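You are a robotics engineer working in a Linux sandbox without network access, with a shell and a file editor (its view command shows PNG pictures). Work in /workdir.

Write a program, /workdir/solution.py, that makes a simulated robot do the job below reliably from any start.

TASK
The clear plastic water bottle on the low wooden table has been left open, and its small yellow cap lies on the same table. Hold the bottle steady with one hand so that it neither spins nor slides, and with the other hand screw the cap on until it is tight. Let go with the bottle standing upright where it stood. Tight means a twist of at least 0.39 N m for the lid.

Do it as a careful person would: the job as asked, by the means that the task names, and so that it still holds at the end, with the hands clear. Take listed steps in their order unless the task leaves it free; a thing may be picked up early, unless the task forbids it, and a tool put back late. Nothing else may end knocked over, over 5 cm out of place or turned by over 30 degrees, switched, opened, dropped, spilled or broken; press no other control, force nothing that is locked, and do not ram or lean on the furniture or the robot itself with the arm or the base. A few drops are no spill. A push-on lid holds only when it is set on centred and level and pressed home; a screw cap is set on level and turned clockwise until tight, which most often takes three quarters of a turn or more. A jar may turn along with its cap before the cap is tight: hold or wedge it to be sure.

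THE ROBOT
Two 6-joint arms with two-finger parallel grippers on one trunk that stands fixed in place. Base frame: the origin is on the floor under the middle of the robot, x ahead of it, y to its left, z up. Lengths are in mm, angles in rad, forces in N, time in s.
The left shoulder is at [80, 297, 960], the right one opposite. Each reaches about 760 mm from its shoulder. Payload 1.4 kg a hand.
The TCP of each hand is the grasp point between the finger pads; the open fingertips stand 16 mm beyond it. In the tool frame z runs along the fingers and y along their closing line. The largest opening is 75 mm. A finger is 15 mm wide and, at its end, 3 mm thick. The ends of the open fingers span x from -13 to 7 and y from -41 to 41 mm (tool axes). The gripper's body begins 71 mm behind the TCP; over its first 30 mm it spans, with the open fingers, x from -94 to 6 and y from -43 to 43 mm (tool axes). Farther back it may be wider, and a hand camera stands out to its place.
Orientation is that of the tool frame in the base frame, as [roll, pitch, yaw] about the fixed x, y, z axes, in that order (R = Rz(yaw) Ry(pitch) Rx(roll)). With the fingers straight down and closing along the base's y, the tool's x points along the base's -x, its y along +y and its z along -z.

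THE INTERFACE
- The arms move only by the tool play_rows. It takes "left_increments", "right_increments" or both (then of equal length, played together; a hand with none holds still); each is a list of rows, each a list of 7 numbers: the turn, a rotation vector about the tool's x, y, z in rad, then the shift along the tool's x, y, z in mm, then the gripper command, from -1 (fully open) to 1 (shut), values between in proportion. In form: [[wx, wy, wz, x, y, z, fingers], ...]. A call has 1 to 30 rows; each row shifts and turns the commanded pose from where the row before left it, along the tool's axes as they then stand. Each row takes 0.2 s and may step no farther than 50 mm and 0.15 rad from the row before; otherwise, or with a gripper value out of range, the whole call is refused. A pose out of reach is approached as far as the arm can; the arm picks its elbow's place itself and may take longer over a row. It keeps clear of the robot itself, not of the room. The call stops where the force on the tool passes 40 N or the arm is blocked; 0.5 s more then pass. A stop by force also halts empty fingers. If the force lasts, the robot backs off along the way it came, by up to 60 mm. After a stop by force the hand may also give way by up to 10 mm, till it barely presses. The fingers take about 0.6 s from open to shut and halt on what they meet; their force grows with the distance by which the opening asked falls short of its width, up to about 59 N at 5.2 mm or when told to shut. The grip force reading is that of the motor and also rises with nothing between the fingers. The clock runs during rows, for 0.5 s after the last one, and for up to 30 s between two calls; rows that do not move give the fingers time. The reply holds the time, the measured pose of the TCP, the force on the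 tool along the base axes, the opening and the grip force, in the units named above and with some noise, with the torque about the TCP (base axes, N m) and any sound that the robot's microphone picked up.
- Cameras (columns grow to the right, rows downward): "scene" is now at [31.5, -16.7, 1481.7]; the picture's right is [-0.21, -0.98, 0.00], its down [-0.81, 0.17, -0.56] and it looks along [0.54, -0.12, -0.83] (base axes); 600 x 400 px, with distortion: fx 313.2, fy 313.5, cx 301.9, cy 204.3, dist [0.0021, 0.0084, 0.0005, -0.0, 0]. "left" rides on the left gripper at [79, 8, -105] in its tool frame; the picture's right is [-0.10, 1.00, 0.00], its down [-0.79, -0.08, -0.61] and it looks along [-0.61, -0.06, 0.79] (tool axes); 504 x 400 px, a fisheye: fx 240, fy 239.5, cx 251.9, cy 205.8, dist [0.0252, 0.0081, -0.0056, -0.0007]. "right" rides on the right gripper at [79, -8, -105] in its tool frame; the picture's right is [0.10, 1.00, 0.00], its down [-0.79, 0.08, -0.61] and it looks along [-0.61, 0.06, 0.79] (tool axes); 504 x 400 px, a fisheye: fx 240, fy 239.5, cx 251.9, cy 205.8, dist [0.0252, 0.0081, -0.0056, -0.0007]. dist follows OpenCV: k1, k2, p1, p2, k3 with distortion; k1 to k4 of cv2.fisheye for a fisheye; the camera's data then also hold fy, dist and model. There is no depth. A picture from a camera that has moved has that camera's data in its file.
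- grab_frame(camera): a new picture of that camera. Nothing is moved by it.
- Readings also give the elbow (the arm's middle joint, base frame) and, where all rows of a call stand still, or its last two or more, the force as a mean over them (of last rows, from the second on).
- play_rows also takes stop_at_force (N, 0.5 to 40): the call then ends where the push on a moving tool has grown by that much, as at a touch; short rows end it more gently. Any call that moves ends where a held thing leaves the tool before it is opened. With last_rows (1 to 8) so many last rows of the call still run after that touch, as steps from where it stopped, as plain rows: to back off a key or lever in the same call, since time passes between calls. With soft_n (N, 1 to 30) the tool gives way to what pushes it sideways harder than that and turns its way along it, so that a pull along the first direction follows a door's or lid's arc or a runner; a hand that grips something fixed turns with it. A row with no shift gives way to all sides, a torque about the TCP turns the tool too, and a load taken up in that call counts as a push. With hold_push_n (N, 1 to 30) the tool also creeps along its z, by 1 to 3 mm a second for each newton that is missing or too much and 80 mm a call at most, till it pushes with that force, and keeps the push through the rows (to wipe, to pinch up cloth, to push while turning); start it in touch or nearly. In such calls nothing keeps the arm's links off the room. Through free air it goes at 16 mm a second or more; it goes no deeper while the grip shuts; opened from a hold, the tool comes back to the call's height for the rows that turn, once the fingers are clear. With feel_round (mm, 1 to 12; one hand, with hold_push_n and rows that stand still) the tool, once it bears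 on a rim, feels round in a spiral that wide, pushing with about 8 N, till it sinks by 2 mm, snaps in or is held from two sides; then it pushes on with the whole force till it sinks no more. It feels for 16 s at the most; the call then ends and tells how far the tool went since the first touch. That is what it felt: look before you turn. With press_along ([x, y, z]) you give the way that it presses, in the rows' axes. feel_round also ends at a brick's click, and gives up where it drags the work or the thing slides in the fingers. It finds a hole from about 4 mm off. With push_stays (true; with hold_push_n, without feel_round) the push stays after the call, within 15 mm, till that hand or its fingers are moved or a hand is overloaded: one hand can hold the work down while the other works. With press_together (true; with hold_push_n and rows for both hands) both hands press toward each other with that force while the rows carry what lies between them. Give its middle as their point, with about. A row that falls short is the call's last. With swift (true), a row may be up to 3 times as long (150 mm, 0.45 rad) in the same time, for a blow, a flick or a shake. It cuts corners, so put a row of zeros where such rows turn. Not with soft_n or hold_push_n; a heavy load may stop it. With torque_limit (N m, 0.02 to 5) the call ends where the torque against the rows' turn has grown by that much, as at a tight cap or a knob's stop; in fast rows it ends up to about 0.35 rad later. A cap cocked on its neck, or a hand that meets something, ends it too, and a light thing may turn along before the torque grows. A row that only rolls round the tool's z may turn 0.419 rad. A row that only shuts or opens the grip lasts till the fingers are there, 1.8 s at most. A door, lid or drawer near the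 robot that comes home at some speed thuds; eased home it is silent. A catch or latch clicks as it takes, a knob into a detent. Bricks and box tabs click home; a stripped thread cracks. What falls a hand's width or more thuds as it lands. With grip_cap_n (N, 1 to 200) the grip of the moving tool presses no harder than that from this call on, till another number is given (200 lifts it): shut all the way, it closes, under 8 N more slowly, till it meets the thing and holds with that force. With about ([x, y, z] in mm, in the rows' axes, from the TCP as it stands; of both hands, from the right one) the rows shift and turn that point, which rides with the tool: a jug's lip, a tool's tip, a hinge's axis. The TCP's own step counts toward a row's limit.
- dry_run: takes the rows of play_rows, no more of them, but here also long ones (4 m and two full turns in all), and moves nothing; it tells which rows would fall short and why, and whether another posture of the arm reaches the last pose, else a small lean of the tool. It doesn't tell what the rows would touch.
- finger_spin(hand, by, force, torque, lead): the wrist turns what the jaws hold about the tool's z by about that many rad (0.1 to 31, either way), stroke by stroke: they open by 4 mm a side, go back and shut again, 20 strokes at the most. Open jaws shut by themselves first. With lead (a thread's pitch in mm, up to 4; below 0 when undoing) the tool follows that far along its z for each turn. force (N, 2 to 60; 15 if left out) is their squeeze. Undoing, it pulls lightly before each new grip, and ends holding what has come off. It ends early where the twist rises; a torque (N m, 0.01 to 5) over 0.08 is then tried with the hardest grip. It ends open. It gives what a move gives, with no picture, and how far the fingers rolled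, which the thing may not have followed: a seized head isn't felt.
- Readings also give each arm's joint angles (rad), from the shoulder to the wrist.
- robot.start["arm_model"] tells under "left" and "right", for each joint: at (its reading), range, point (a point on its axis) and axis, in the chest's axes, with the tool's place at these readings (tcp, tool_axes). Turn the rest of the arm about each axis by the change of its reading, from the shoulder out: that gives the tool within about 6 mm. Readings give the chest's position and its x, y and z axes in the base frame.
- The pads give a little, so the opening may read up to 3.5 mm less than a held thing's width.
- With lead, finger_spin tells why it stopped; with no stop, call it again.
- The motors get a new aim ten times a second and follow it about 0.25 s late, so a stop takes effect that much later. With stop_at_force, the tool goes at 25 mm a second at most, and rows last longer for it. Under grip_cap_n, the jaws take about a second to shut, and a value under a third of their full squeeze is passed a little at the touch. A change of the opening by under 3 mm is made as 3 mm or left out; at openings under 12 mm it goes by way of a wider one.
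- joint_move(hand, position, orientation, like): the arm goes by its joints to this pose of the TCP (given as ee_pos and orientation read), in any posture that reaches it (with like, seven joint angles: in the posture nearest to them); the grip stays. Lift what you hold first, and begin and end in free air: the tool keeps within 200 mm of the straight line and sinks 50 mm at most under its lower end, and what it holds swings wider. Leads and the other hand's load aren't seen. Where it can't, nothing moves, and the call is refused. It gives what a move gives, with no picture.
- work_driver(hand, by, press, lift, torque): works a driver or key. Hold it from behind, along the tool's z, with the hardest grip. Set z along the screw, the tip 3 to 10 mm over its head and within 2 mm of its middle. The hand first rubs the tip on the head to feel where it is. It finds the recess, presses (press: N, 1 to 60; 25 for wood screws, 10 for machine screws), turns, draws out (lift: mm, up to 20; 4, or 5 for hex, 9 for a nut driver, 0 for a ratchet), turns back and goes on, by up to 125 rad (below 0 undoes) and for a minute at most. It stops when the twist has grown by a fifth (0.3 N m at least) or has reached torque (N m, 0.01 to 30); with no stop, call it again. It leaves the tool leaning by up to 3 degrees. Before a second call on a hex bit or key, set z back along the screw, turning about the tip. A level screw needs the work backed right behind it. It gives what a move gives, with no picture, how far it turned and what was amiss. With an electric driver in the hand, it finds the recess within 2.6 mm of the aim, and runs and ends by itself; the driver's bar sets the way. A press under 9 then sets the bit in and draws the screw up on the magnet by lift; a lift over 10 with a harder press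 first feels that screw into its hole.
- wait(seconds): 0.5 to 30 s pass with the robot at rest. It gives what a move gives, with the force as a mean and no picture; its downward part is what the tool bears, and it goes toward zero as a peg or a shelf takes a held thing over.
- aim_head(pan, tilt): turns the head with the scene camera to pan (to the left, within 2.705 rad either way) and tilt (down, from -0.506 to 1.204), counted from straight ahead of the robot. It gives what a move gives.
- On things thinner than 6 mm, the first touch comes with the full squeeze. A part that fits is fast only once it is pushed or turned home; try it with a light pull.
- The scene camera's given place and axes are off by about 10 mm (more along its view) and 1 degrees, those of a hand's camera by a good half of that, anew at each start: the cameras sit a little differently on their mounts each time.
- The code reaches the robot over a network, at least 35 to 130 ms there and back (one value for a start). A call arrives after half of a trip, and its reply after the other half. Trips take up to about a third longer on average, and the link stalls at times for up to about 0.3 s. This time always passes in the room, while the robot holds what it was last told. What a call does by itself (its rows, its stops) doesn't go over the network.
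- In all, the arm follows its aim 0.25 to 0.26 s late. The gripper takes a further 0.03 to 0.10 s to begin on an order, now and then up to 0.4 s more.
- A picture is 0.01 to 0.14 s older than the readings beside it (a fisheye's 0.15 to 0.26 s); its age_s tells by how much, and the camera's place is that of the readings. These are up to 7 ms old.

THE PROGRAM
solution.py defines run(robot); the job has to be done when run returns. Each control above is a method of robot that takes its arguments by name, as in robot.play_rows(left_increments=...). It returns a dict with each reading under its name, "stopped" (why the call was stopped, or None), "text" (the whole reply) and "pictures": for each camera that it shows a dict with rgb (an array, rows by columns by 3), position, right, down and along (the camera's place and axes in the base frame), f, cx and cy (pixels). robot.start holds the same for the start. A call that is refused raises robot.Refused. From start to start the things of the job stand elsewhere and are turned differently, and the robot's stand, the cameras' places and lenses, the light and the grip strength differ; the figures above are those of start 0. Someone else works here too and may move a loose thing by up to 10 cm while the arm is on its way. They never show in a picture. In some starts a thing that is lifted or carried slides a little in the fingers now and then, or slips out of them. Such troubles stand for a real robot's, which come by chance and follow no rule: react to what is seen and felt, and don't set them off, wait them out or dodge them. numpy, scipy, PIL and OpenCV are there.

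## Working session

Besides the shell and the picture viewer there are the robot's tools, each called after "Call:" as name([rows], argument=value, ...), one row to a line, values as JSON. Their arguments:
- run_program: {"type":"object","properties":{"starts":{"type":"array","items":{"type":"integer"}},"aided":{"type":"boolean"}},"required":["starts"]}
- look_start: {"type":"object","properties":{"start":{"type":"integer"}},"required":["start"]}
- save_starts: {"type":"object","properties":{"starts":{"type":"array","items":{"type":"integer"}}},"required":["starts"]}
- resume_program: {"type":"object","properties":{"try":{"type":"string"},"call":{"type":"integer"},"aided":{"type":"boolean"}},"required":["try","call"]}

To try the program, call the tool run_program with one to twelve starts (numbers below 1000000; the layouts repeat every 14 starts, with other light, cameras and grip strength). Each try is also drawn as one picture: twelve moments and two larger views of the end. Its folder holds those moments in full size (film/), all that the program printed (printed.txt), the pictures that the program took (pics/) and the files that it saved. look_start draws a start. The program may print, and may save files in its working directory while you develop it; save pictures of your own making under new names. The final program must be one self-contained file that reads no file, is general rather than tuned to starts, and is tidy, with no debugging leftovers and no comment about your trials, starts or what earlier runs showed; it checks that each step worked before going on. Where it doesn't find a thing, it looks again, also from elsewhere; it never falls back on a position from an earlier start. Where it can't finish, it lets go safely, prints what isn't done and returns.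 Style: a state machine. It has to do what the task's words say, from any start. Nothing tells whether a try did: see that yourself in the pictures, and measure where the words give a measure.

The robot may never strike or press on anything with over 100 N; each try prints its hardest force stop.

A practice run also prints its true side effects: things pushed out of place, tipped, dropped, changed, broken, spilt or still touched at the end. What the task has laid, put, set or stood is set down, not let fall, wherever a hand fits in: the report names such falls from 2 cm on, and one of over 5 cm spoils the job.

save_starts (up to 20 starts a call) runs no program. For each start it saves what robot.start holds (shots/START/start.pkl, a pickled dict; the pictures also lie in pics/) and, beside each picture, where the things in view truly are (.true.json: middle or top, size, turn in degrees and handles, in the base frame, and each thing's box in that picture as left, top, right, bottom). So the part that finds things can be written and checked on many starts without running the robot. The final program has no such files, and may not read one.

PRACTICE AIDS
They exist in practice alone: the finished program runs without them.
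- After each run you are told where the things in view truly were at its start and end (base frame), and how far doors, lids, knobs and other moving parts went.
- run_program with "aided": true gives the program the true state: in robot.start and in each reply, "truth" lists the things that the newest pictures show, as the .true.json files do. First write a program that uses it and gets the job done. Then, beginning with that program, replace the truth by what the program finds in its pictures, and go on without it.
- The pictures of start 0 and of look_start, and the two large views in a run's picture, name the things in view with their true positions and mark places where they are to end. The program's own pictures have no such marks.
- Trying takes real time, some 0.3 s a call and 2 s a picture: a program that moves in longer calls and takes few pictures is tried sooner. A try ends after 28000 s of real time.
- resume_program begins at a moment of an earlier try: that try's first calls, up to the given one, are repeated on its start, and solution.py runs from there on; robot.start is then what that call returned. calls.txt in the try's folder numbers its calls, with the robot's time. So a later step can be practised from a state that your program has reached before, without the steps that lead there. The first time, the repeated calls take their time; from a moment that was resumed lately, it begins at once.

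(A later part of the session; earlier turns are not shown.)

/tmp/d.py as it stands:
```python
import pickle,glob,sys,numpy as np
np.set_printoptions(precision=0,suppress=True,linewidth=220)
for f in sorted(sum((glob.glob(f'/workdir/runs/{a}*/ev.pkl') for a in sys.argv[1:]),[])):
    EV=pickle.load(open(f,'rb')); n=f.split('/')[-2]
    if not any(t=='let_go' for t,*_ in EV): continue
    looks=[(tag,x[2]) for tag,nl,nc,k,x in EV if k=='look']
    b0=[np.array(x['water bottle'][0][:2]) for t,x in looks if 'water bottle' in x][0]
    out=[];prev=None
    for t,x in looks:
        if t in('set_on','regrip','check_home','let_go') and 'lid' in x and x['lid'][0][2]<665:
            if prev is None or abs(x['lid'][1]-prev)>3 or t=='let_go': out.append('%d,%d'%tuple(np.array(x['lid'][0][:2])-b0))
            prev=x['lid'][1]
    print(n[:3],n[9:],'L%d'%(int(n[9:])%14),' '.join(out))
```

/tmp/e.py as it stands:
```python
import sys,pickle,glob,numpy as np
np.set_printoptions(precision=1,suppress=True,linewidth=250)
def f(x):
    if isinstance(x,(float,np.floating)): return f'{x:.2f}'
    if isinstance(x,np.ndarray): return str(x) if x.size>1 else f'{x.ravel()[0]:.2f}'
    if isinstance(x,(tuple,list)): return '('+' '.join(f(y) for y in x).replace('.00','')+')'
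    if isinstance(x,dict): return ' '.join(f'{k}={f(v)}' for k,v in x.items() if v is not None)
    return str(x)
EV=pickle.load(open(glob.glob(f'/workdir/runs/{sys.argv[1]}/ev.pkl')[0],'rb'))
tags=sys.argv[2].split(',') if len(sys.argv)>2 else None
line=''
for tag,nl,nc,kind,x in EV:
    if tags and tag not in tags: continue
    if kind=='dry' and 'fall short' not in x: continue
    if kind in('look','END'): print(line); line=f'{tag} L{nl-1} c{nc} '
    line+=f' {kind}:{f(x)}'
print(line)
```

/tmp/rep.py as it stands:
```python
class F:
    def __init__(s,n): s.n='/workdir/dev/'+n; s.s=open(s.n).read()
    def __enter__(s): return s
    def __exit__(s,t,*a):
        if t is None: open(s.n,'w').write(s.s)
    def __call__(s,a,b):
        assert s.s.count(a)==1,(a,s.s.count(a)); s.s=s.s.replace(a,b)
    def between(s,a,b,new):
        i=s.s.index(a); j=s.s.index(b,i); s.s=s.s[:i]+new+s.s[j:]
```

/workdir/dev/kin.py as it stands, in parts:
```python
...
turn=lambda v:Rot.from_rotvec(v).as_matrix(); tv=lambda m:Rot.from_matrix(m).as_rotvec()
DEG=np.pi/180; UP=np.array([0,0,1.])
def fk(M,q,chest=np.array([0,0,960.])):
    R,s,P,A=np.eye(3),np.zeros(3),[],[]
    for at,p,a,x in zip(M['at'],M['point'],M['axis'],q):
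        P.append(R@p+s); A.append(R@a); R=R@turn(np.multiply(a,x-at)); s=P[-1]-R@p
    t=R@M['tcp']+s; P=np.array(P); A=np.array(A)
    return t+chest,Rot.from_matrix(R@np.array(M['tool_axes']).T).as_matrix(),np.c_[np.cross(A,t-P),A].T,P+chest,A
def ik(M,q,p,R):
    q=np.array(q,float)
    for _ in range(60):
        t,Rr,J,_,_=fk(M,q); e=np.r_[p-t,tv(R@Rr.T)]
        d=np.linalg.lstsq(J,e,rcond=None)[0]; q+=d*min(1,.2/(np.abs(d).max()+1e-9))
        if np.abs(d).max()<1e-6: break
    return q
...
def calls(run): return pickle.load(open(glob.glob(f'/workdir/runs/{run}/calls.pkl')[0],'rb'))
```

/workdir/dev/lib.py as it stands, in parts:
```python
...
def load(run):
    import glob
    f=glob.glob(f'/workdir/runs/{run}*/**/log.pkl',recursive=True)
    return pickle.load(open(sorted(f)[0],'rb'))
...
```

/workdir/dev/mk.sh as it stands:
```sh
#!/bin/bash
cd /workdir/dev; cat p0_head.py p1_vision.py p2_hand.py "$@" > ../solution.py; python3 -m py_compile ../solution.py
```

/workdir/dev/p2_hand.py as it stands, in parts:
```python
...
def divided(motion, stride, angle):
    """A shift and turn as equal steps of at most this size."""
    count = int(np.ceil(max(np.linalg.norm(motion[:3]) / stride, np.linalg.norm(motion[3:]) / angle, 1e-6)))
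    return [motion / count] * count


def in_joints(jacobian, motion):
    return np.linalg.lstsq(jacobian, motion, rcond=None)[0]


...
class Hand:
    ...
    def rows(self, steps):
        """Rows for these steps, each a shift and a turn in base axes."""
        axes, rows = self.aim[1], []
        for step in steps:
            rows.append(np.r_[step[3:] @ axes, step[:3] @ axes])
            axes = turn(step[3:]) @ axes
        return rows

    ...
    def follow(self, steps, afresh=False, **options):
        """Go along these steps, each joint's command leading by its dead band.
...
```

Call:
run_program(starts=[2005,2007,2011,2016,3022,4209,4201,1010], aided=true)

```text
start 2005: the program ran to its end; ended at 240 s after 198 calls; force stops 0; side effects: none; picture: runs/024_start2005/film.png
truly, at the start (base frame, mm): water bottle middle [491.0, 176.0, 556.0], turned 158.0 degrees; lid middle [490.0, -70.0, 456.0], turned 180.0 degrees; storage bin lid middle [772.0, -35.0, 645.0], turned 180.0 degrees
truly, at the end (base frame, mm): water bottle middle [493.0, 176.0, 556.0], turned 159.0 degrees; lid middle [493.0, 176.0, 660.0], turned -59.0 degrees; paper bundle middle [774.0, 88.0, 566.0], turned -88.0 degrees; paper bundle middle [771.0, 88.0, 546.0], turned -90.0 degrees; storage bin lid middle [772.0, -35.0, 645.0], turned 180.0 degrees; paper bundle middle [770.0, 86.0, 525.0], turned -90.0 degrees; paper bundle middle [775.0, 89.0, 506.0], turned -90.0 degrees; paper bundle middle [772.0, 89.0, 485.0], turned -90.0 degrees; paper bundle middle [773.0, 87.0, 463.0], turned -89.0 degrees; storage bin middle [772.0, -35.0, 550.0], turned 180.0 degrees
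Done: the cap is tight, at about 0.58 N m, and the bottle stands free.
survey locate_bottle hold_bottle locate_cap take_cap locate_cap take_cap find_neck S T T T T T T T turn_cap check_home let_go

start 2007: the program ran to its end; ended at 174 s after 137 calls; force stops 0; side effects: none; picture: runs/024_start2007/film.png
truly, at the start (base frame, mm): water bottle middle [450.0, 32.0, 556.0], turned -90.0 degrees
truly, at the end (base frame, mm): water bottle middle [452.0, 31.0, 556.0], turned -90.0 degrees; lid middle [452.0, 31.0, 660.0], turned -50.0 degrees; storage bin lid middle [772.0, -35.0, 645.0], turned -180.0 degrees; paper bundle middle [774.0, 88.0, 566.0], turned -88.0 degrees; paper bundle middle [771.0, 88.0, 546.0], turned -90.0 degrees; paper bundle middle [770.0, 87.0, 525.0], turned -90.0 degrees; storage bin middle [772.0, -35.0, 550.0], turned -180.0 degrees; paper bundle middle [775.0, 89.0, 506.0], turned -90.0 degrees; paper bundle middle [773.0, -156.0, 564.0], turned -88.0 degrees; paper bundle middle [772.0, 89.0, 485.0], turned -90.0 degrees; paper bundle middle [773.0, -155.0, 540.0], turned -89.0 degrees
Done: the cap is tight, at about 0.57 N m, and the bottle stands free.
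.. S T T T T turn_cap check_home let_go

start 2011: the program ran to its end; ended at 203 s after 167 calls; force stops 0; side effects: none; picture: runs/024_start2011/film.png
truly, at the start (base frame, mm): water bottle middle [483.0, 121.0, 556.0], turned 49.0 degrees; lid middle [490.0, -120.0, 456.0], turned 180.0 degrees; storage bin lid middle [772.0, -85.0, 645.0], turned 180.0 degrees
truly, at the end (base frame, mm): water bottle middle [486.0, 116.0, 556.0], turned 47.0 degrees; lid middle [486.0, 116.0, 660.0], turned -53.0 degrees; paper bundle middle [774.0, 38.0, 566.0], turned -88.0 degrees; paper bundle middle [771.0, 38.0, 546.0], turned -90.0 degrees; storage bin lid middle [772.0, -85.0, 645.0], turned 180.0 degrees; paper bundle middle [770.0, 36.0, 525.0], turned -90.0 degrees; paper bundle middle [775.0, 39.0, 506.0], turned -90.0 degrees; paper bundle middle [772.0, 39.0, 485.0], turned -90.0 degrees; paper bundle middle [773.0, 37.0, 463.0], turned -89.0 degrees; storage bin middle [772.0, -85.0, 550.0], turned 180.0 degrees
Done: the cap is tight, at about 0.59 N m, and the bottle stands free.
.. S T T T T T turn_cap check_home let_go

start 2016: the program ran to its end; ended at 189 s after 155 calls; force stops 0; side effects: none; picture: runs/024_start2016/film.png
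truly, at the start (base frame, mm): water bottle middle [477.0, 97.0, 556.0], turned -153.0 degrees; lid middle [490.0, -70.0, 456.0], turned 180.0 degrees; storage bin lid middle [772.0, -35.0, 645.0], turned 180.0 degrees
truly, at the end (base frame, mm): water bottle middle [480.0, 95.0, 556.0], turned -152.0 degrees; lid middle [480.0, 95.0, 660.0], turned -54.0 degrees; storage bin lid middle [772.0, -35.0, 645.0], turned 180.0 degrees; paper bundle middle [774.0, 88.0, 566.0], turned -88.0 degrees; paper bundle middle [771.0, 88.0, 546.0], turned -90.0 degrees; paper bundle middle [770.0, 86.0, 525.0], turned -90.0 degrees; paper bundle middle [775.0, 89.0, 506.0], turned -90.0 degrees; storage bin middle [772.0, -35.0, 550.0], turned 180.0 degrees; paper bundle middle [772.0, 89.0, 485.0], turned -90.0 degrees; paper bundle middle [773.0, 87.0, 463.0], turned -89.0 degrees; paper bundle middle [773.0, -157.0, 564.0], turned -88.0 degrees
Done: the cap is tight, at about 0.61 N m, and the bottle stands free.
.. S T T T T T turn_cap check_home let_go

start 3022: the program ran to its end; ended at 211 s after 177 calls; force stops 0; side effects: none; picture: runs/024_start3022/film.png
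truly, at the start (base frame, mm): water bottle middle [447.0, 155.0, 556.0], turned -126.0 degrees; lid middle [440.0, -70.0, 456.0], turned 180.0 degrees; storage bin lid middle [722.0, -35.0, 645.0], turned 180.0 degrees
truly, at the end (base frame, mm): water bottle middle [446.0, 154.0, 556.0], turned -122.0 degrees; lid middle [446.0, 154.0, 660.0], turned -50.0 degrees; paper bundle middle [724.0, 88.0, 566.0], turned -88.0 degrees; storage bin lid middle [722.0, -35.0, 645.0], turned 180.0 degrees; paper bundle middle [721.0, 88.0, 546.0], turned -90.0 degrees; paper bundle middle [720.0, 86.0, 525.0], turned -90.0 degrees; paper bundle middle [725.0, 89.0, 506.0], turned -90.0 degrees; paper bundle middle [722.0, 89.0, 485.0], turned -90.0 degrees; storage bin middle [722.0, -35.0, 550.0], turned 180.0 degrees; paper bundle middle [723.0, 87.0, 463.0], turned -89.0 degrees
Done: the cap is tight, at about 0.59 N m, and the bottle stands free.
.. S T T T T T T T T turn_cap check_home let_go

start 4209: the program ran to its end; ended at 211 s after 166 calls; force stops 0; side effects: none; picture: runs/024_start4209/film.png
truly, at the start (base frame, mm): water bottle middle [483.0, 121.0, 556.0], turned 49.0 degrees; lid middle [490.0, -120.0, 456.0], turned 180.0 degrees
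truly, at the end (base frame, mm): water bottle middle [486.0, 115.0, 556.0], turned 47.0 degrees; lid middle [486.0, 115.0, 660.0], turned -54.0 degrees; paper bundle middle [774.0, 38.0, 566.0], turned -88.0 degrees; paper bundle middle [771.0, 38.0, 546.0], turned -90.0 degrees; storage bin lid middle [772.0, -85.0, 645.0], turned 180.0 degrees; paper bundle middle [770.0, 36.0, 525.0], turned -90.0 degrees; paper bundle middle [775.0, 39.0, 506.0], turned -90.0 degrees; paper bundle middle [772.0, 39.0, 485.0], turned -90.0 degrees; paper bundle middle [773.0, 37.0, 463.0], turned -89.0 degrees; storage bin middle [772.0, -85.0, 550.0], turned 180.0 degrees
Done: the cap is tight, at about 0.57 N m, and the bottle stands free.
.. S T T T T T turn_cap check_home let_go

start 4201: the program ran to its end; ended at 188 s after 150 calls; force stops 0; side effects: none; picture: runs/024_start4201/film.png
truly, at the start (base frame, mm): water bottle middle [430.0, 140.0, 556.0], turned 116.0 degrees; lid middle [440.0, -20.0, 456.0], turned -180.0 degrees; storage bin lid middle [722.0, 15.0, 645.0], turned -180.0 degrees; paper bundle middle [723.0, -105.0, 540.0], turned -89.0 degrees; printer front door middle [411.0, -455.0, 598.0], turned to -0.0 degrees (shut 0.0, open 88.0); paper bundle middle [720.0, -106.0, 515.0], turned -91.0 degrees; storage bin middle [722.0, 15.0, 550.0], turned -180.0 degrees
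truly, at the end (base frame, mm): water bottle middle [433.0, 139.0, 556.0], turned 116.0 degrees; lid middle [433.0, 139.0, 660.0], turned -56.0 degrees; storage bin lid middle [722.0, 15.0, 645.0], turned -180.0 degrees; paper bundle middle [724.0, 138.0, 566.0], turned -88.0 degrees; paper bundle middle [721.0, 138.0, 546.0], turned -90.0 degrees; paper bundle middle [720.0, 137.0, 525.0], turned -90.0 degrees; paper bundle middle [725.0, 139.0, 506.0], turned -90.0 degrees; storage bin middle [722.0, 15.0, 550.0], turned -180.0 degrees; paper bundle middle [722.0, 139.0, 485.0], turned -90.0 degrees; paper bundle middle [723.0, 138.0, 463.0], turned -89.0 degrees; paper bundle middle [723.0, -106.0, 564.0], turned -88.0 degrees; paper bundle middle [723.0, -105.0, 540.0], turned -89.0 degrees
truly, parts that move: printer front door turns from 0 (shut) to 88 (open) degrees: -0 at the start, -0 to -0 on the way, -0 at the end
Done: the cap is tight, at about 0.62 N m, and the bottle stands free.
.. S T T T T T turn_cap check_home let_go

start 1010: the program ran to its end; ended at 190 s after 160 calls; force stops 0; side effects: none; picture: runs/024_start1010/film.png
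truly, at the start (base frame, mm): water bottle middle [413.0, 29.0, 556.0], turned -168.0 degrees; storage bin lid middle [672.0, -35.0, 645.0], turned 180.0 degrees; paper bundle middle [670.0, 86.0, 525.0], turned -90.0 degrees; lid middle [390.0, -70.0, 456.0], turned 180.0 degrees; paper bundle middle [675.0, 89.0, 506.0], turned -90.0 degrees; printer front door middle [361.0, -505.0, 598.0], turned to -0.0 degrees (shut 0.0, open 88.0); printed page middle [525.0, -505.0, 655.0], its own corners [[385.0, -397.0, 655.0], [385.0, -613.0, 655.0], [664.0, -613.0, 655.0], [664.0, -397.0, 655.0]], 100% lying open; paper bundle middle [672.0, 89.0, 485.0], turned -90.0 degrees; storage bin middle [672.0, -35.0, 550.0], turned 180.0 degrees; paper bundle middle [673.0, 87.0, 463.0], turned -89.0 degrees; paper bundle middle [670.0, -156.0, 515.0], turned -91.0 degrees
truly, at the end (base frame, mm): water bottle middle [414.0, 27.0, 556.0], turned -169.0 degrees; lid middle [414.0, 27.0, 660.0], turned -76.0 degrees; storage bin lid middle [672.0, -35.0, 645.0], turned 180.0 degrees; paper bundle middle [674.0, 88.0, 566.0], turned -88.0 degrees; paper bundle middle [671.0, 88.0, 546.0], turned -90.0 degrees; paper bundle middle [670.0, 86.0, 525.0], turned -90.0 degrees; storage bin middle [672.0, -35.0, 550.0], turned 180.0 degrees; paper bundle middle [675.0, 89.0, 506.0], turned -90.0 degrees; paper bundle middle [673.0, -157.0, 564.0], turned -88.0 degrees; paper bundle middle [672.0, 89.0, 485.0], turned -90.0 degrees; paper bundle middle [673.0, -155.0, 540.0], turned -89.0 degrees; paper bundle middle [673.0, 87.0, 463.0], turned -89.0 degrees; paper bundle middle [670.0, -156.0, 515.0], turned -91.0 degrees; paper bundle middle [675.0, -155.0, 490.0], turned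 -89.0 degrees; paper bundle middle [672.0, -154.0, 465.0], turned -89.0 degrees
truly, parts that move: printer front door turns from 0 (shut) to 88 (open) degrees: -0 at the start, -0 to -0 on the way, -0 at the end
Done: the cap is tight, at about 0.61 N m, and the bottle stands free.
.. S T T T T T T turn_cap check_home let_go
```

```bash
cd /workdir; python3 /tmp/d.py 024; python3 /tmp/s.py 024 | cut -c1-220; python3 /tmp/e.py 024_start2005 locate_cap,take_cap | cut -c1-360
```

```text
024 1010 L2 1,-1 1,1 0,3 1,5 1,4 1,4 -1,4 -1,4 1,-2
024 2005 L3 2,-1 2,-2 2,-3 2,-3 1,-4 2,-3 2,-3 1,-3 1,-1 2,0
024 2007 L5 1,-1 1,0 2,1 2,2 3,1 1,3 2,-1
024 2011 L9 2,0 3,1 2,4 2,5 2,4 0,4 -3,7 3,-5
024 2016 L0 0,-1 2,0 2,2 3,2 3,3 3,3 1,4 3,-2
024 3022 L12 -2,-2 -1,0 -1,0 0,0 0,0 0,0 0,-1 -1,-1 -3,-1 -1,-1
024 4201 L1 2,0 3,0 3,-1 3,-1 3,-1 2,-2 1,2 3,-1
024 4209 L9 1,-1 2,0 1,4 2,4 1,4 -1,2 -3,5 3,-6
024_start1010 regrip[2. 2.]0 let_go[ 1. -2.]-1 tilt2 turned261 tw0.61 gap[6.1, 2.4] stroke[80. 30.] dheld[-1.0, -0.0, -1.0] settle>3:[] 
024_start2005 regrip[ 3. -1.]0 tilt1 turned262 tw0.58 gap[5.6, 3.0] stroke[60. 25.] dheld[-10.5, 0.0, 2.4] settle>3:[3.4] 
024_start2007 tilt1 turned258 tw0.57 gap[6.0, 3.0] stroke[80. 20.] dheld[-0.6, -0.0, -0.6] settle>3:[] 
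024_start2011 regrip[2. 2.]0 let_go[ 3. -5.]-2 tilt4 turned258 tw0.59 gap[5.5, 2.7] stroke[80. 30.] dheld[-1.6, -0.0, -1.6] settle>3:[3.3, 3.2] 
024_start2016 regrip[3. 1.]2 let_go[ 3. -2.]1 tilt2 turned262 tw0.61 gap[5.9, 2.7] stroke[80. 25.] dheld[-1.0, -0.0, -1.0] settle>3:[] 
024_start3022 let_go[-1. -1.]4 tilt1 turned261 tw0.59 gap[6.0, 2.0] stroke[80. 45.] dheld[-0.7, 0.0, -0.7] settle>3:[] 
024_start4201 take_c[3. 1.]0 tilt1 turned264 tw0.62 gap[5.5, 2.9] stroke[80. 30.] dheld[-1.2, -0.0, -1.2] settle>3:[] 
024_start4209 regrip[3. 1.]0 regrip[ 1. -1.]-1 let_go[ 3. -6.]-2 tilt3 turned260 tw0.57 gap[5.0, 2.5] stroke[80. 30.] dheld[-0.6, 0.0, -0.6] settle>3:[] 
 miss:[-0.5 -0.4  0.1]
locate_cap L7 c19  look:(right [463.3 -91.7 736.6] water bottle=((492 176 557) 158 0) lid=((490 -70 456) 180 0)) find_cap:[488.6 -78.9 466. ] update:(True [490.7 -78.1 459.8])
locate_cap L7 c19  END:turned=0 twist=0.00 miss:[-0.4 -0.  -1.4] miss:[-0.4  3.3  1. ]
take_cap L8 c22  look:(right [441.5 -92.8 584.9] water bottle=((492 176 557) 158 0) lid=((490 -70 456) 180 0)) seek:([502.7 -69.8 434.7] 0.94) update:(True [493.  -73.7 443.9]) miss:[1.  1.9 0.2]
take_cap L9 c24  look:(right [464.7 -82.6 507.9] water bottle=((492 176 557) 158 0) lid=((490 -70 456) 180 0)) seek:([500.5 -71.6 439.2] 1) update:(True [496.5 -73.1 441.4]) miss:[0.8 1.4 1.8] settle:0.89
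take_cap L10 c28  look:(right [490.5 -75.3 468.6] water bottle=((492 176 557) 158 0) lid=((490 -70 456) 180 0)) seek:([499.4 -71.2 441.6] 0.96) update:(True [497.3 -72.2 442.2]) settle:3.44 miss:[-1.7 -0.2 -2.1] miss:[-2.  -0.7 -2.6] miss:[ 0.3  1.4 -1.4] miss:[ 1.6 -1.3 -0. ]
take_cap L10 c37  END:held=[15. -0. 11.] tilt=45.00 turned=0 twist=0.00 miss:[-0.9 -0.5  1.1]
locate_cap L11 c39  look:(right [466.3 -87.7 737.4] water bottle=((493 176 557) 158 0) lid=((491 -71 456) 180 0)) find_cap:[491.7 -78.7 461. ] update:(True [492.3 -78.5 459.1])
locate_cap L11 c39  END:held=[15. -0. 11.] tilt=45.00 turned=0 twist=0.00 miss:[ 0.1 -0.4 -0.5] miss:[-1.3  0.6  0.2]
take_cap L12 c42  look:(right [442.  -95.8 583.1] water bottle=((493 176 557) 158 0) lid=((491 -71 456) 180 0)) seek:([504.8 -68.7 433.7] 0.89) update:(True [494.3 -73.3 443.4]) miss:[-1.2 -0.3  0.8]
take_cap L13 c44  look:(right [463.1 -84.7 508.3] water bottle=((493 176 557) 158 0) lid=((491 -71 456) 180 0)) seek:([501.4 -71.8 439.2] 1) update:(True [497.5 -73.1 441.2]) miss:[-1.3  0.7  1.9] settle:1.39
take_cap L14 c47  look:(right [491.6 -75.  467.2] water bottle=((493 176 557) 158 0) lid=((491 -71 456) 180 0)) seek:([499.8 -71.9 441.4] 0.93) update:(True [498.3 -72.6 441.8]) settle:1.40 miss:[-5.9 -3.9 -7.3] miss:[-3.3 -1.6 -1.4] miss:[-0.4  1.2  0.2] miss:[-0.9 -0.9 -0.5]
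take_cap L14 c53  END:held=[ 4.5  0.  13.4] tilt=45.00 turned=0 twist=0.00
```

```bash
cd /workdir; cat > /tmp/k.py <<'E'
import pickle,sys,numpy as np
np.set_printoptions(precision=1,suppress=True,linewidth=220)
st,C=pickle.load(open(f'/workdir/runs/{sys.argv[1]}/calls.pkl','rb'))
for i in range(int(sys.argv[2]),int(sys.argv[3])):
    c=C[i]; r=c[3]; rows=np.array(c[2].get('right_increments',[[0]*7]))
    print(i,c[0],c[1],len(rows),np.degrees(rows[:,:3].sum(0)),rows[:,3:6].sum(0),'->',np.array(r['right_ee_pos']),np.degrees(r['right_joint angles']),np.array(r['right_force']),r['right_width'],r['stopped'])
E
python3 /tmp/k.py 024_start2005 25 35;  python3 /tmp/k.py 020_start2005 95 102
```

```text
25 take_cap play_rows 4 [-0.1 -0.9  0. ] [-1.6 -0.5  1.2] -> [491.7 -74.2 468.7] [ 29.   99.3   0.   75.3 -35.5  96.4   8.4] [-1.1  0.3  3.9] 50.0 None
26 take_cap play_rows 4 [-0.  -0.3  0. ] [-3.4 -0.1 -3.2] -> [490.6 -75.2 468.7] [ 29.   99.3   0.   75.7 -35.8  96.4   8.4] [ 1.7  1.5 -1. ] 50.0 None
27 take_cap wait 1 [0. 0. 0.] [0 0 0] -> [490.5 -75.3 468.6] [ 29.   99.3   0.   75.7 -35.9  96.4   8.4] [ 1.2  1.9 -1.3] 50.0 None
28 take_cap play_rows 4 [ 0.3  1.1 -0.1] [17.5  0.5 11.4] -> [487.  -76.5 453.3] [ 29.1 102.5   0.   72.5 -35.5  96.4   8.5] [-5.1 -2.7  6.8] 50.0 None
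29 take_cap play_rows 4 [-0.1 -0.8  0.1] [-14.6   2.    0.7] -> [487.9 -75.9 453.7] [ 29.1 102.3   0.   71.8 -33.8  96.4   8.5] [-6.5 -3.7  7.2] 50.0 None
30 take_cap play_rows 4 [ 0.3 -1.4 -0.2] [-2.6 -0.1  1.6] -> [488.  -76.1 453.6] [ 29.  102.3   0.   71.8 -33.9  96.3   8.4] [-7.6 -3.5  8.8] 50.0 None
31 take_cap play_rows 4 [0. 0. 0.] [0. 0. 0.] -> [499.4 -71.2 460.6] [ 29.  102.3   0.   71.  -35.4  96.8   8.3] [-0.6 -0.2  1.6] 26.6 None
32 take_cap play_rows 4 [0. 0. 0.] [0. 0. 0.] -> [499.4 -71.1 460.6] [ 29.1 102.3   0.   70.9 -35.4  96.9   8.2] [-0.4 -0.8  1.7] 49.7 None
33 take_cap play_rows 1 [-0.7  0.6  0.3] [ -9.4   2.6 -13.5] -> [488.1 -75.7 466.3] [ 29.2  99.5   0.   75.6 -35.6  96.6   8.5] [ 2.8  0.9 -6.9] 49.7 None
34 take_cap play_rows 4 [ 0.6 -0.1 -0.1] [ -4.7  -0.6 -48.7] -> [460.9 -85.4 505.3] [ 29.8  89.2   0.   93.5 -43.1  97.    8.8] [ 2.2  0.4 -5.5] 49.7 None
95 regrip wait 1 [0. 0. 0.] [0 0 0] -> [502.6 166.8 665.4] [ 44.1  91.5   0.   29.9  19.3  76.4 -15.5] [ 2.6  3.5 -0.2] 59.5 None
96 regrip play_rows 4 [-1.9 -1.   2.1] [3.2 2.4 3. ] -> [494.2 163.  649. ] [ 43.7  91.9   0.   32.8  16.7  74.3 -14.3] [ 7.9  7.2 -5.2] 59.5 None
97 regrip play_rows 4 [-0.1  0.3 -0.3] [-15.3  -3.2  -7.9] -> [494.1 161.5 651.7] [ 43.6  97.1   0.   20.2  26.4  74.1 -14.4] [ 5.1  5.7 -3.8] 59.5 None
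98 regrip play_rows 4 [ 1.1 -4.4 -0.6] [-26.6  -4.3  -7.7] -> [513.1 179.9 691.8] [ 43.5  89.4   0.   30.5  16.3  73.9 -13.7] [-3.2 -1.8  0.6] 59.5 None
99 regrip play_rows 8 [-0.9  5.7  0.6] [45.4  7.  14.3] -> [496.1 162.1 652.8] [ 43.5  93.4   0.   28.5  20.5  74.2 -14.4] [-1.2 -0.8  0.7] 59.5 None
100 regrip play_rows 4 [ 0.4 -3.2 -0.2] [-24.8  -1.6  -8.4] -> [503.2 170.3 667.6] [ 43.6  92.3   0.   28.5  19.1  74.1 -14. ] [-5.1 -5.9  2.9] 59.5 None
101 regrip play_rows 1 [-0.2  0.5 -0.3] [ 6.  -0.5  1. ] -> [504.6 171.  670. ] [ 43.5  92.5   0.   27.6  19.6  74.1 -14.1] [-0.5  0.1  0.1] 59.5 None
```

```bash
cd /workdir/dev; cat e16.py | head -60; cat kin.py | head -40
```

```text
from kin import *
import sys
st,C=calls(sys.argv[1]); h=sys.argv[2]; M=st['arm_model'][h]
pose=lambda r:(np.array(r[h+'_ee_pos']),Rot.from_euler('xyz',r[h+'_orientation']).as_matrix())
aim=pose(st); qp=np.array(st[h+'_joint angles'])
np.set_printoptions(precision=2)
for i,c in enumerate(C):
    r=c[3]; rows=c[2].get(h+'_increments')
    if not rows: continue
    for row in rows: aim=aim[0]+aim[1]@row[3:6],aim[1]@turn(row[:3])
    p,R=pose(r); q=np.array(r[h+'_joint angles']); J=fk(M,q)[2]
    lag=np.r_[aim[0]-p,tv(aim[1]@R.T)]
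    if r['stopped']: aim=p,R
    if eval(sys.argv[3]): print(i,c[0][:6],'lag',lag[:3].round(1),'joint lag',np.delete(np.linalg.lstsq(J,lag,rcond=None)[0]/DEG,2),'dq',np.delete((q-qp)/DEG,2).round(1),'w',r[h+'_width'])
    qp=q
import numpy as np, pickle, glob
from scipy.spatial.transform import Rotation as Rot
np.set_printoptions(precision=1,suppress=True,linewidth=220)
turn=lambda v:Rot.from_rotvec(v).as_matrix(); tv=lambda m:Rot.from_matrix(m).as_rotvec()
DEG=np.pi/180; UP=np.array([0,0,1.])
def fk(M,q,chest=np.array([0,0,960.])):
    R,s,P,A=np.eye(3),np.zeros(3),[],[]
    for at,p,a,x in zip(M['at'],M['point'],M['axis'],q):
        P.append(R@p+s); A.append(R@a); R=R@turn(np.multiply(a,x-at)); s=P[-1]-R@p
    t=R@M['tcp']+s; P=np.array(P); A=np.array(A)
    return t+chest,Rot.from_matrix(R@np.array(M['tool_axes']).T).as_matrix(),np.c_[np.cross(A,t-P),A].T,P+chest,A
def ik(M,q,p,R):
    q=np.array(q,float)
    for _ in range(60):
        t,Rr,J,_,_=fk(M,q); e=np.r_[p-t,tv(R@Rr.T)]
        d=np.linalg.lstsq(J,e,rcond=None)[0]; q+=d*min(1,.2/(np.abs(d).max()+1e-9))
        if np.abs(d).max()<1e-6: break
    return q
def pointing(az,t): return turn(az*UP)@turn([0,-t,0])@np.diag([-1.,1,-1])
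def calls(run): return pickle.load(open(glob.glob(f'/workdir/runs/{run}/calls.pkl')[0],'rb'))
```

```bash
cd /workdir/dev; cat > e21.py <<'E'
from kin import *
import sys
st,C=calls(sys.argv[1]); h='right'; M=st['arm_model'][h]
pose=lambda r:(np.array(r[h+'_ee_pos']),Rot.from_euler('xyz',r[h+'_orientation']).as_matrix())
aim=pose(st); qp=np.array(st[h+'_joint angles']); qc0=qp
np.set_printoptions(precision=1)
for i,c in enumerate(C):
    r=c[3]; rows=c[2].get(h+'_increments')
    if not rows: continue
    for row in rows: aim=aim[0]+aim[1]@row[3:6],aim[1]@turn(row[:3])
    p,R=pose(r); q=np.array(r[h+'_joint angles']); t,Rr,J,_,_=fk(M,q)
    qc=ik(M,q,aim[0]+t-p,aim[1]@R.T@Rr)
    if r['stopped']: aim=p,R
    d=lambda x:np.delete(x/DEG,2)
    if eval(sys.argv[2]): print(i,c[0][:6],len(rows),'p',p,'lag',(aim[0]-p),'jl',d(qc-q),'dqc',d(qc-qc0),'dq',d(q-qp),'el %.0f'%(q[3]/DEG),'F',np.array(r[h+'_force']).round(0))
    qp=q; qc0=qc
E
python3 e21.py 020_start2005 '88<=i<=111 or 114<=i<=136'
```

```text
88 turn_c 4 p [496.4 164.7 659.2] lag [1.7 3.9 5.6] jl [ 0.2 -0.4 -0.  -0.5  0.4  0.7] dqc [ 2.2 -5.6 11.3 -9.  10.4 12.5] dq [ 2.  -5.1 11.3 -8.4 10.1 11.8] el 41 F [-5. -5.  2.]
89 turn_c 4 p [495.9 163.9 658.5] lag [-2.   2.6 -1.1] jl [ 0.3  0.3 -0.2 -0.2  0.3  1.2] dqc [ 2.1  0.4  0.5  0.  10.7 11.9] dq [ 2.  -0.3  0.7 -0.2 10.8 11.4] el 42 F [-8. -9.  5.]
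90 turn_c 4 p [495.4 164.8 659. ] lag [-6.2  0.8 -9.6] jl [ 0.4  1.  -0.3  0.   0.   2. ] dqc [ 2.1  4.  -7.7  7.  10.  12.6] dq [ 2.   3.2 -7.6  6.8 10.3 11.8] el 34 F [1. 2. 1.]
91 regrip 2 p [496.3 163.5 659.3] lag [-0.9  1.3 -0.3] jl [ 0.1  0.4 -0.8  0.5  0.   0.5] dqc [-0.4 -0.9 -0.2  0.3  0.  -1.9] dq [-0.1 -0.2  0.3 -0.2  0.  -0.4] el 34 F [ 3.  3. -0.]
92 regrip 4 p [497.  163.6 659.8] lag [-1.6  1.2 -0.8] jl [ 0.2 -0.3  1.  -0.8  0.   0.2] dqc [ 0.  -0.3  0.6 -0.5 -0.  -0. ] dq [-0.1  0.4 -1.1  0.9  0.   0.3] el 33 F [-0. -2.  2.]
94 regrip 8 p [502.2 167.1 665.4] lag [-3.5 -3.4 -7.3] jl [-0.  -0.1  1.7 -0.8 -0.  -0.1] dqc [ -5.3   1.4  -2.5   1.  -28.7 -36.5] dq [ -5.1   1.2  -3.3   1.  -28.6 -36.2] el 30 F [ 4.  4. -1.]
96 regrip 4 p [494.2 163.  649. ] lag [2.1 1.4 4.8] jl [-0.2 -0.2 -0.6  0.3 -0.5  0.4] dqc [-0.6  0.4  0.6 -1.5 -2.5  1.8] dq [-0.4  0.4  2.9 -2.6 -2.1  1.3] el 33 F [ 8.  7. -5.]
97 regrip 4 p [494.1 161.5 651.7] lag [ 8.6  6.7 17.9] jl [-0.2 -1.4 -0.2 -0.7 -0.3 -0. ] dqc [ -0.1   4.  -12.2   8.7  -0.1  -0.5] dq [ -0.1   5.2 -12.5   9.7  -0.2  -0.1] el 20 F [ 5.  6. -4.]
98 regrip 4 p [513.1 179.9 691.8] lag [ 0.9 -0.9  1.2] jl [-0.1  0.6 -1.7  1.5 -0.1  0. ] dqc [-0.1 -5.7  8.7 -7.9  0.1  0.7] dq [ -0.1  -7.7  10.3 -10.1  -0.2   0.7] el 30 F [-3. -2.  1.]
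99 regrip 8 p [496.1 162.1 652.8] lag [ 0.1 -0.1 -1.2] jl [ 0.1  0.9 -1.7  1.1  0.3 -0.2] dqc [ 0.2  4.3 -2.   3.8  0.6 -0.9] dq [ 0.   4.  -2.   4.2  0.3 -0.7] el 28 F [-1. -1.  1.]
100 regrip 4 p [503.2 170.3 667.6] lag [1.3 2.5 6.4] jl [ 0.1 -0.8  0.4 -0.2 -0.1  0.2] dqc [ 0.1 -2.7  2.1 -2.7 -0.5  0.8] dq [ 0.1 -1.1  0.  -1.4 -0.1  0.4] el 28 F [-5. -6.  3.]
101 regrip 1 p [504.6 171.  670. ] lag [-1.5 -1.6 -0.9] jl [-0.  -1.2  2.5 -1.2 -0.1 -0.3] dqc [-0.2 -0.2  1.3 -0.5 -0.  -0.6] dq [-0.1  0.2 -0.9  0.5  0.  -0.1] el 28 F [-0.  0.  0.]
103 regrip 4 p [495.5 162.  654.2] lag [3.1 4.3 8.3] jl [ 0.1 -0.8  0.4 -0.8 -0.  -0.2] dqc [ 0.1 -2.   5.9 -4.   0.1  0.1] dq [ 0.  -2.3  8.1 -4.5  0.   0. ] el 36 F [-1. -1. -0.]
104 regrip 4 p [503.  169.8 665.5] lag [-4.9 -2.4 -5.9] jl [ 0.1 -0.9  3.  -1.2  0.   0.1] dqc [ 0.2  4.1 -8.9  6.4  0.   0.2] dq [  0.1   4.2 -11.5   6.9   0.    0. ] el 24 F [ 3.  4. -0.]
105 regrip 4 p [498.  163.9 659.7] lag [ 2.7  6.2 10.1] jl [ 0.3 -0.5 -0.7 -0.   0.2  0.1] dqc [ 0.  -3.2  5.2 -3.6  0.1 -0. ] dq [-0.1 -3.6  8.8 -4.8  0.   0. ] el 33 F [-2. -0. -2.]
106 regrip 4 p [500.9 169.2 665.5] lag [-2.7 -0.3 -4.2] jl [ 0.2  0.6 -0.5  0.4  0.1  0.2] dqc [ 0.1  3.7 -6.5  4.4  0.1  0.1] dq [ 0.2  2.6 -6.7  4.   0.1  0. ] el 26 F [2. 0. 1.]
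107 regrip 4 p [502.  167.8 664.8] lag [2.1 3.2 6.8] jl [ 0.  -1.   0.9 -0.9 -0.1 -0.1] dqc [-0.4 -2.   2.5 -2.  -0.4 -0.3] dq [-0.2 -0.4  1.1 -0.7 -0.1  0. ] el 27 F [ 1.  1. -1.]
108 regrip 4 p [502.  167.7 664.5] lag [2.1 3.3 7.1] jl [ 0.1 -0.5 -0.2 -0.1 -0.1 -0.1] dqc [ 0.  -0.1  0.2 -0.2  0.  -0.1] dq [ 0.  -0.6  1.3 -1.   0.  -0.1] el 29 F [0. 1. 0.]
109 turn_c 4 p [503.  169.4 668.7] lag [-1.1  1.6  1.3] jl [ 0.3  0.1 -0.6  0.6  0.6  1. ] dqc [ 2.1 -4.8 10.9 -8.2 10.9 12.3] dq [ 1.9 -5.4 11.3 -8.9 10.1 11.3] el 40 F [-3. -2.  2.]
110 turn_c 4 p [498.9 165.9 663.6] lag [0.6 4.1 3.2] jl [ 0.2 -0.3  0.3 -1.   0.3  1.2] dqc [ 1.9 -0.7  2.3 -1.7 10.5 11.5] dq [ 2.  -0.3  1.4 -0.1 10.8 11.2] el 41 F [-3. -5.  2.]
111 turn_c 4 p [498.7 165.4 662.9] lag [-3.7  1.2 -9.4] jl [ 0.2  1.7 -1.5  0.3 -0.1  1.8] dqc [ 2.   4.8 -8.3  7.1 10.  11.9] dq [ 2.   2.9 -6.5  5.8 10.4 11.3] el 35 F [ -9. -11.   6.]
115 regrip 7 p [502.5 167.9 664.7] lag [-3.2 -3.8 -7.3] jl [-0.1  0.9 -0.6  1.  -0.3 -0.2] dqc [ -5.2   2.7  -5.1   3.1 -29.  -35.4] dq [ -5.    1.5  -3.5   1.3 -28.7 -35. ] el 30 F [ 5.  7. -3.]
117 regrip 4 p [498.8 164.7 657.5] lag [ 0.3 -0.3  0.8] jl [-0.1 -0.2  0.3 -0.1 -0.3  0.2] dqc [-0.7  0.6 -0.8  0.2 -2.7  1.7] dq [-0.7  1.6 -1.7  1.3 -2.7  1.2] el 29 F [-1.  0. -1.]
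118 regrip 4 p [499.8 164.7 658.8] lag [1.9 1.7 4.9] jl [-0.1 -0.1 -0.8  0.4 -0.4  0.1] dqc [-0.1  1.6 -4.5  3.  -0.1 -0.1] dq [-0.1  1.4 -3.5  2.5  0.   0. ] el 25 F [-4. -3.  1.]
119 regrip 4 p [506.2 171.7 673.9] lag [1.9 1.8 6.1] jl [-0.1 -0.9  0.9 -0.7 -0.3  0.2] dqc [ 0.  -3.4  4.5 -4.  -0.1  0.1] dq [ 0.  -2.5  2.9 -3.  -0.2  0.1] el 28 F [ 4.  4. -3.]
120 regrip 4 p [500.  165.4 658.7] lag [-0.4 -1.2 -2.2] jl [-0.  -1.   2.6 -1.9  0.2  0.1] dqc [ 0.1  1.3  1.9 -0.6  0.6  0. ] dq [0.  1.3 0.1 0.6 0.1 0.1] el 28 F [-8. -7.  4.]
121 regrip 4 p [499.  164.7 657.6] lag [0.9 0.1 3.2] jl [ 0.  -1.1  1.7 -0.9  0.3  0. ] dqc [ 0.   0.6 -2.6  2.5  0.1  0. ] dq [ 0.   0.8 -1.7  1.5  0.   0.1] el 27 F [ 3.  3. -1.]
122 regrip 1 p [502.6 168.1 663.4] lag [1.6 0.9 5.5] jl [ 0.  -1.2  1.3 -0.7  0.2 -0. ] dqc [ 0.1 -1.6  2.1 -2.4  0.1 -0.5] dq [ 0.1 -1.6  2.5 -2.6  0.2 -0.4] el 29 F [ 8.  8. -5.]
124 regrip 4 p [500.7 165.8 662.6] lag [0.7 2.4 4.4] jl [ 0.2 -0.4  0.1 -0.1  0.4  0.1] dqc [ 0.1  0.8 -1.7  1.8  0.   0.2] dq [-0.1  0.1 -0.4  1.2 -0.1  0. ] el 29 F [ 1.  1. -1.]
125 regrip 4 p [499.5 166.  660.5] lag [-0.3  1.4 -0.1] jl [ 0.2 -0.8  1.8 -1.5  0.4  0.3] dqc [ 0.1  2.1 -3.1  1.8  0.1  0.1] dq [ 0.1  2.4 -4.8  3.2  0.   0. ] el 24 F [ 4.  4. -1.]
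126 regrip 4 p [504.6 170.2 668.9] lag [2.4 2.7 7.1] jl [ 0.1 -1.4  1.8 -1.5  0.3  0.4] dqc [-0.1 -3.8  5.7 -5.   0.2  0.6] dq [ 0.  -3.2  5.8 -5.   0.3  0.5] el 30 F [-2. -1. -0.]
127 regrip 4 p [503.  168.9 666.7] lag [1.1 1.  4.3] jl [ 0.1 -1.7  2.9 -2.2  0.3  0.3] dqc [-0.  -1.4  4.1 -2.6 -0.  -0.1] dq [ 0.  -1.1  2.9 -1.9  0.   0. ] el 33 F [-3. -2.  0.]
128 regrip 4 p [499.2 164.4 660. ] lag [-1.3 -1.  -4. ] jl [ 0.1  0.8 -1.1  0.9  0.2 -0.1] dqc [-0.1  2.2 -2.5  2.9 -0.2 -0.5] dq [-0.1 -0.3  1.6 -0.2 -0.1 -0.1] el 34 F [-0. -1.  1.]
129 regrip 1 p [499.3 165.1 661.3] lag [-0.6  0.2 -3.6] jl [ 0.1  1.8 -3.1  1.9  0.2 -0. ] dqc [ 0.1  1.7 -3.8  2.5  0.1 -0. ] dq [ 0.1  0.7 -1.8  1.4  0.1 -0.1] el 32 F [-8. -6.  3.]
131 regrip 4 p [501.5 169.4 664.7] lag [-3.2 -0.3 -5.2] jl [ 0.2  1.3 -1.8  1.3  0.2  0.2] dqc [ 0.3  1.6 -3.7  2.1 -0.   0.2] dq [ 0.2  2.1 -5.   2.7  0.   0. ] el 27 F [-0.  0.  1.]
132 regrip 4 p [502.9 167.9 665.6] lag [0.1 3.8 5.2] jl [ 0.3 -1.5  2.4 -1.9  0.1  0.1] dqc [-0.2 -2.8  3.8 -2.7 -0.2 -0.1] dq [-0.2  0.  -0.4  0.5 -0.1  0. ] el 27 F [-6. -6.  4.]
133 regrip 4 p [498.4 166.2 661.1] lag [1.6 5.8 7.7] jl [ 0.3 -0.2 -0.9  0.1  0.3  0.3] dqc [ 0.2 -1.1  2.8 -1.8  0.1  0.3] dq [ 0.1 -2.4  6.1 -3.8  0.   0.1] el 33 F [-7. -6.  1.]
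134 regrip 4 p [501.2 168.2 664.9] lag [-3.5 -0.1 -5.7] jl [ 0.2  0.9 -0.8  0.5  0.2  0.2] dqc [-0.1  2.7 -4.1  3.1 -0.1 -0.2] dq [ 0.   1.6 -4.2  2.7  0.  -0.1] el 29 F [-4. -5.  3.]
135 regrip 4 p [500.9 168.1 665.2] lag [-3.2  0.  -6. ] jl [ 0.2  1.4 -2.   1.2  0.2  0.2] dqc [ 0.   0.3 -0.5  0.4 -0.   0.1] dq [ 0.  -0.3  0.6 -0.3 -0.1  0.1] el 30 F [-1. -2.  2.]
136 turn_c 4 p [499.9 167.5 665.8] lag [0.9 3.9 4.8] jl [ 0.2  0.2 -1.5  1.   0.5  1.1] dqc [ 1.8 -6.8 12.8 -9.8 10.4 12. ] dq [ 1.8 -5.6 12.4 -9.6 10.1 11. ] el 42 F [-1. -2.  0.]
```

```bash
cd /workdir/dev; python3 - <<'E'
import sys; sys.path.insert(0,'/tmp')
from rep import F
with F('p2_hand.py') as r:
    r('''            if self.follow(divided(gap / 4, 5.0, 0.1) * 4):  # slowly, since the arm overshoots a quick step
                break
''','''            # Slowly in every joint, since the arm overshoots a quick step, most of all when it is stretched.
            count = int(np.clip(np.abs(in_joints(self.jacobian, gap)).max() / (0.5 * DEG), 4, 20))
            if self.follow(divided(gap / count, 5.0, 0.1) * count):
                break
''')
E
./mk.sh p3_job.py dbg.py; cat > /tmp/q.py <<'E'
import pickle,glob,sys,numpy as np
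for f in sorted(sum((glob.glob(f'/workdir/runs/{a}/ev.pkl') for a in sys.argv[1:]),[])):
    EV=pickle.load(open(f,'rb')); st,C=pickle.load(open(f.replace('ev.','calls.'),'rb')); n=f.split('/')[-2]
    print(n,'L%d'%(int(n[9:])%14),'calls',len(C),'t %.0f'%C[-1][3]['time_s'],' '.join(f'{t[:2]}{x:.1f}' for t,nl,nc,k,x in EV if k=='settle'), 'regrip plays',sum(c[0]=='regrip' and c[1]=='play_rows' for c in C))
E
python3 /tmp/q.py 018_start101 020_start2005 024_start2005 019_start2005
```

```text
018_start101 L3 calls 162 t 237 ho1.4 ho1.2 ta0.9 ta0.6 ai2.0 ai1.4 se2.5 re10.0 re0.7 re1.0 re1.2 re8.4 re2.4 re1.5 re0.4 re1.4 re1.4 regrip plays 65
019_start2005 L3 calls 153 t 242 ho1.5 ho2.5 ta1.7 ta2.3 ai1.3 ai1.2 se1.4 re0.3 re1.6 re1.2 re1.5 re7.1 re1.2 re1.8 regrip plays 43
020_start2005 L3 calls 171 t 263 ho0.9 ho2.0 ta1.6 ta0.7 ai1.0 ai1.2 se2.8 re1.5 re1.0 re1.8 re6.3 re2.0 re6.2 re5.4 re1.5 re1.9 re1.4 regrip plays 66
024_start2005 L3 calls 151 t 240 ho1.3 ho0.8 ta0.9 ta3.4 ta1.4 ta1.4 ai1.5 ai1.5 se1.1 re1.5 re0.7 re1.9 re1.3 re1.5 re1.7 re1.4 regrip plays 36
```

Call:
run_program(starts=[2005,101,4203,17], aided=true)

```text
start 2005: the program ran to its end; ended at 250 s after 202 calls; force stops 0; side effects: none; picture: runs/025_start2005/film.png
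truly, at the start (base frame, mm): water bottle middle [491.0, 176.0, 556.0], turned 158.0 degrees; lid middle [490.0, -70.0, 456.0], turned 180.0 degrees; storage bin lid middle [772.0, -35.0, 645.0], turned 180.0 degrees
truly, at the end (base frame, mm): water bottle middle [493.0, 175.0, 556.0], turned 157.0 degrees; lid middle [493.0, 175.0, 660.0], turned -56.0 degrees; paper bundle middle [774.0, 88.0, 566.0], turned -88.0 degrees; paper bundle middle [771.0, 88.0, 546.0], turned -90.0 degrees; storage bin lid middle [772.0, -35.0, 645.0], turned 180.0 degrees; paper bundle middle [770.0, 86.0, 525.0], turned -90.0 degrees; paper bundle middle [775.0, 89.0, 506.0], turned -90.0 degrees; paper bundle middle [772.0, 89.0, 485.0], turned -90.0 degrees; paper bundle middle [773.0, 87.0, 463.0], turned -89.0 degrees; storage bin middle [772.0, -35.0, 550.0], turned 180.0 degrees
Done: the cap is tight, at about 0.55 N m, and the bottle stands free.
.. S T T T regrip T T regrip T T turn_cap check_home let_go

start 101: the program ran to its end; ended at 274 s after 210 calls; force stops 0; side effects: none; picture: runs/025_start101/film.png
truly, at the start (base frame, mm): water bottle middle [491.0, 176.0, 556.0], turned 158.0 degrees; lid middle [490.0, -70.0, 456.0], turned 180.0 degrees
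truly, at the end (base frame, mm): water bottle middle [490.0, 170.0, 556.0], turned 156.0 degrees; lid middle [490.0, 170.0, 660.0], turned -63.0 degrees; paper bundle middle [774.0, 88.0, 566.0], turned -88.0 degrees; paper bundle middle [771.0, 88.0, 546.0], turned -90.0 degrees; storage bin lid middle [772.0, -35.0, 645.0], turned 180.0 degrees; paper bundle middle [770.0, 86.0, 525.0], turned -90.0 degrees; paper bundle middle [775.0, 89.0, 506.0], turned -90.0 degrees; paper bundle middle [772.0, 89.0, 485.0], turned -90.0 degrees; paper bundle middle [773.0, 87.0, 463.0], turned -89.0 degrees; storage bin middle [772.0, -35.0, 550.0], turned 180.0 degrees
Done: the cap is tight, at about 0.57 N m, and the bottle stands free.
.. S T T T T T T T regrip T regrip regrip turn_cap check_home let_go

start 4203: the program ran to its end; ended at 281 s after 214 calls; force stops 0; side effects: none; picture: runs/025_start4203/film.png
truly, at the start (base frame, mm): water bottle middle [491.0, 176.0, 556.0], turned 158.0 degrees; lid middle [490.0, -70.0, 456.0], turned 180.0 degrees; storage bin lid middle [772.0, -35.0, 645.0], turned 180.0 degrees; paper bundle middle [773.0, -157.0, 564.0], turned -88.0 degrees; printer front door middle [461.0, -505.0, 598.0], turned to -0.0 degrees (shut 0.0, open 88.0)
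truly, at the end (base frame, mm): water bottle middle [490.0, 172.0, 556.0], turned 156.0 degrees; lid middle [490.0, 172.0, 660.0], turned -54.0 degrees; paper bundle middle [774.0, 88.0, 566.0], turned -88.0 degrees; storage bin lid middle [772.0, -35.0, 645.0], turned 180.0 degrees; paper bundle middle [771.0, 88.0, 546.0], turned -90.0 degrees; paper bundle middle [770.0, 86.0, 525.0], turned -90.0 degrees; paper bundle middle [775.0, 89.0, 506.0], turned -90.0 degrees; paper bundle middle [772.0, 89.0, 485.0], turned -90.0 degrees; paper bundle middle [773.0, 87.0, 463.0], turned -89.0 degrees; storage bin middle [772.0, -35.0, 550.0], turned 180.0 degrees
truly, parts that move: printer front door turns from 0 (shut) to 88 (open) degrees: -0 at the start, -0 to -0 on the way, -0 at the end
Done: the cap is tight, at about 0.60 N m, and the bottle stands free.
.. S S S S T T T T T T turn_cap check_home let_go

start 17: the program ran to its end; ended at 215 s after 180 calls; force stops 0; side effects: none; picture: runs/025_start17/film.png
truly, at the start (base frame, mm): water bottle middle [491.0, 176.0, 556.0], turned 158.0 degrees; lid middle [490.0, -70.0, 456.0], turned -180.0 degrees
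truly, at the end (base frame, mm): water bottle middle [493.0, 177.0, 556.0], turned 157.0 degrees; lid middle [493.0, 177.0, 660.0], turned -55.0 degrees; paper bundle middle [774.0, 88.0, 566.0], turned -88.0 degrees; paper bundle middle [771.0, 88.0, 546.0], turned -90.0 degrees; storage bin lid middle [772.0, -35.0, 645.0], turned -180.0 degrees; paper bundle middle [770.0, 87.0, 525.0], turned -90.0 degrees; paper bundle middle [775.0, 89.0, 506.0], turned -90.0 degrees; paper bundle middle [772.0, 89.0, 485.0], turned -90.0 degrees; paper bundle middle [773.0, 88.0, 463.0], turned -89.0 degrees; storage bin middle [772.0, -35.0, 550.0], turned -180.0 degrees
Done: the cap is tight, at about 0.57 N m, and the bottle stands free.
.. S T T T T T T turn_cap check_home let_go
```

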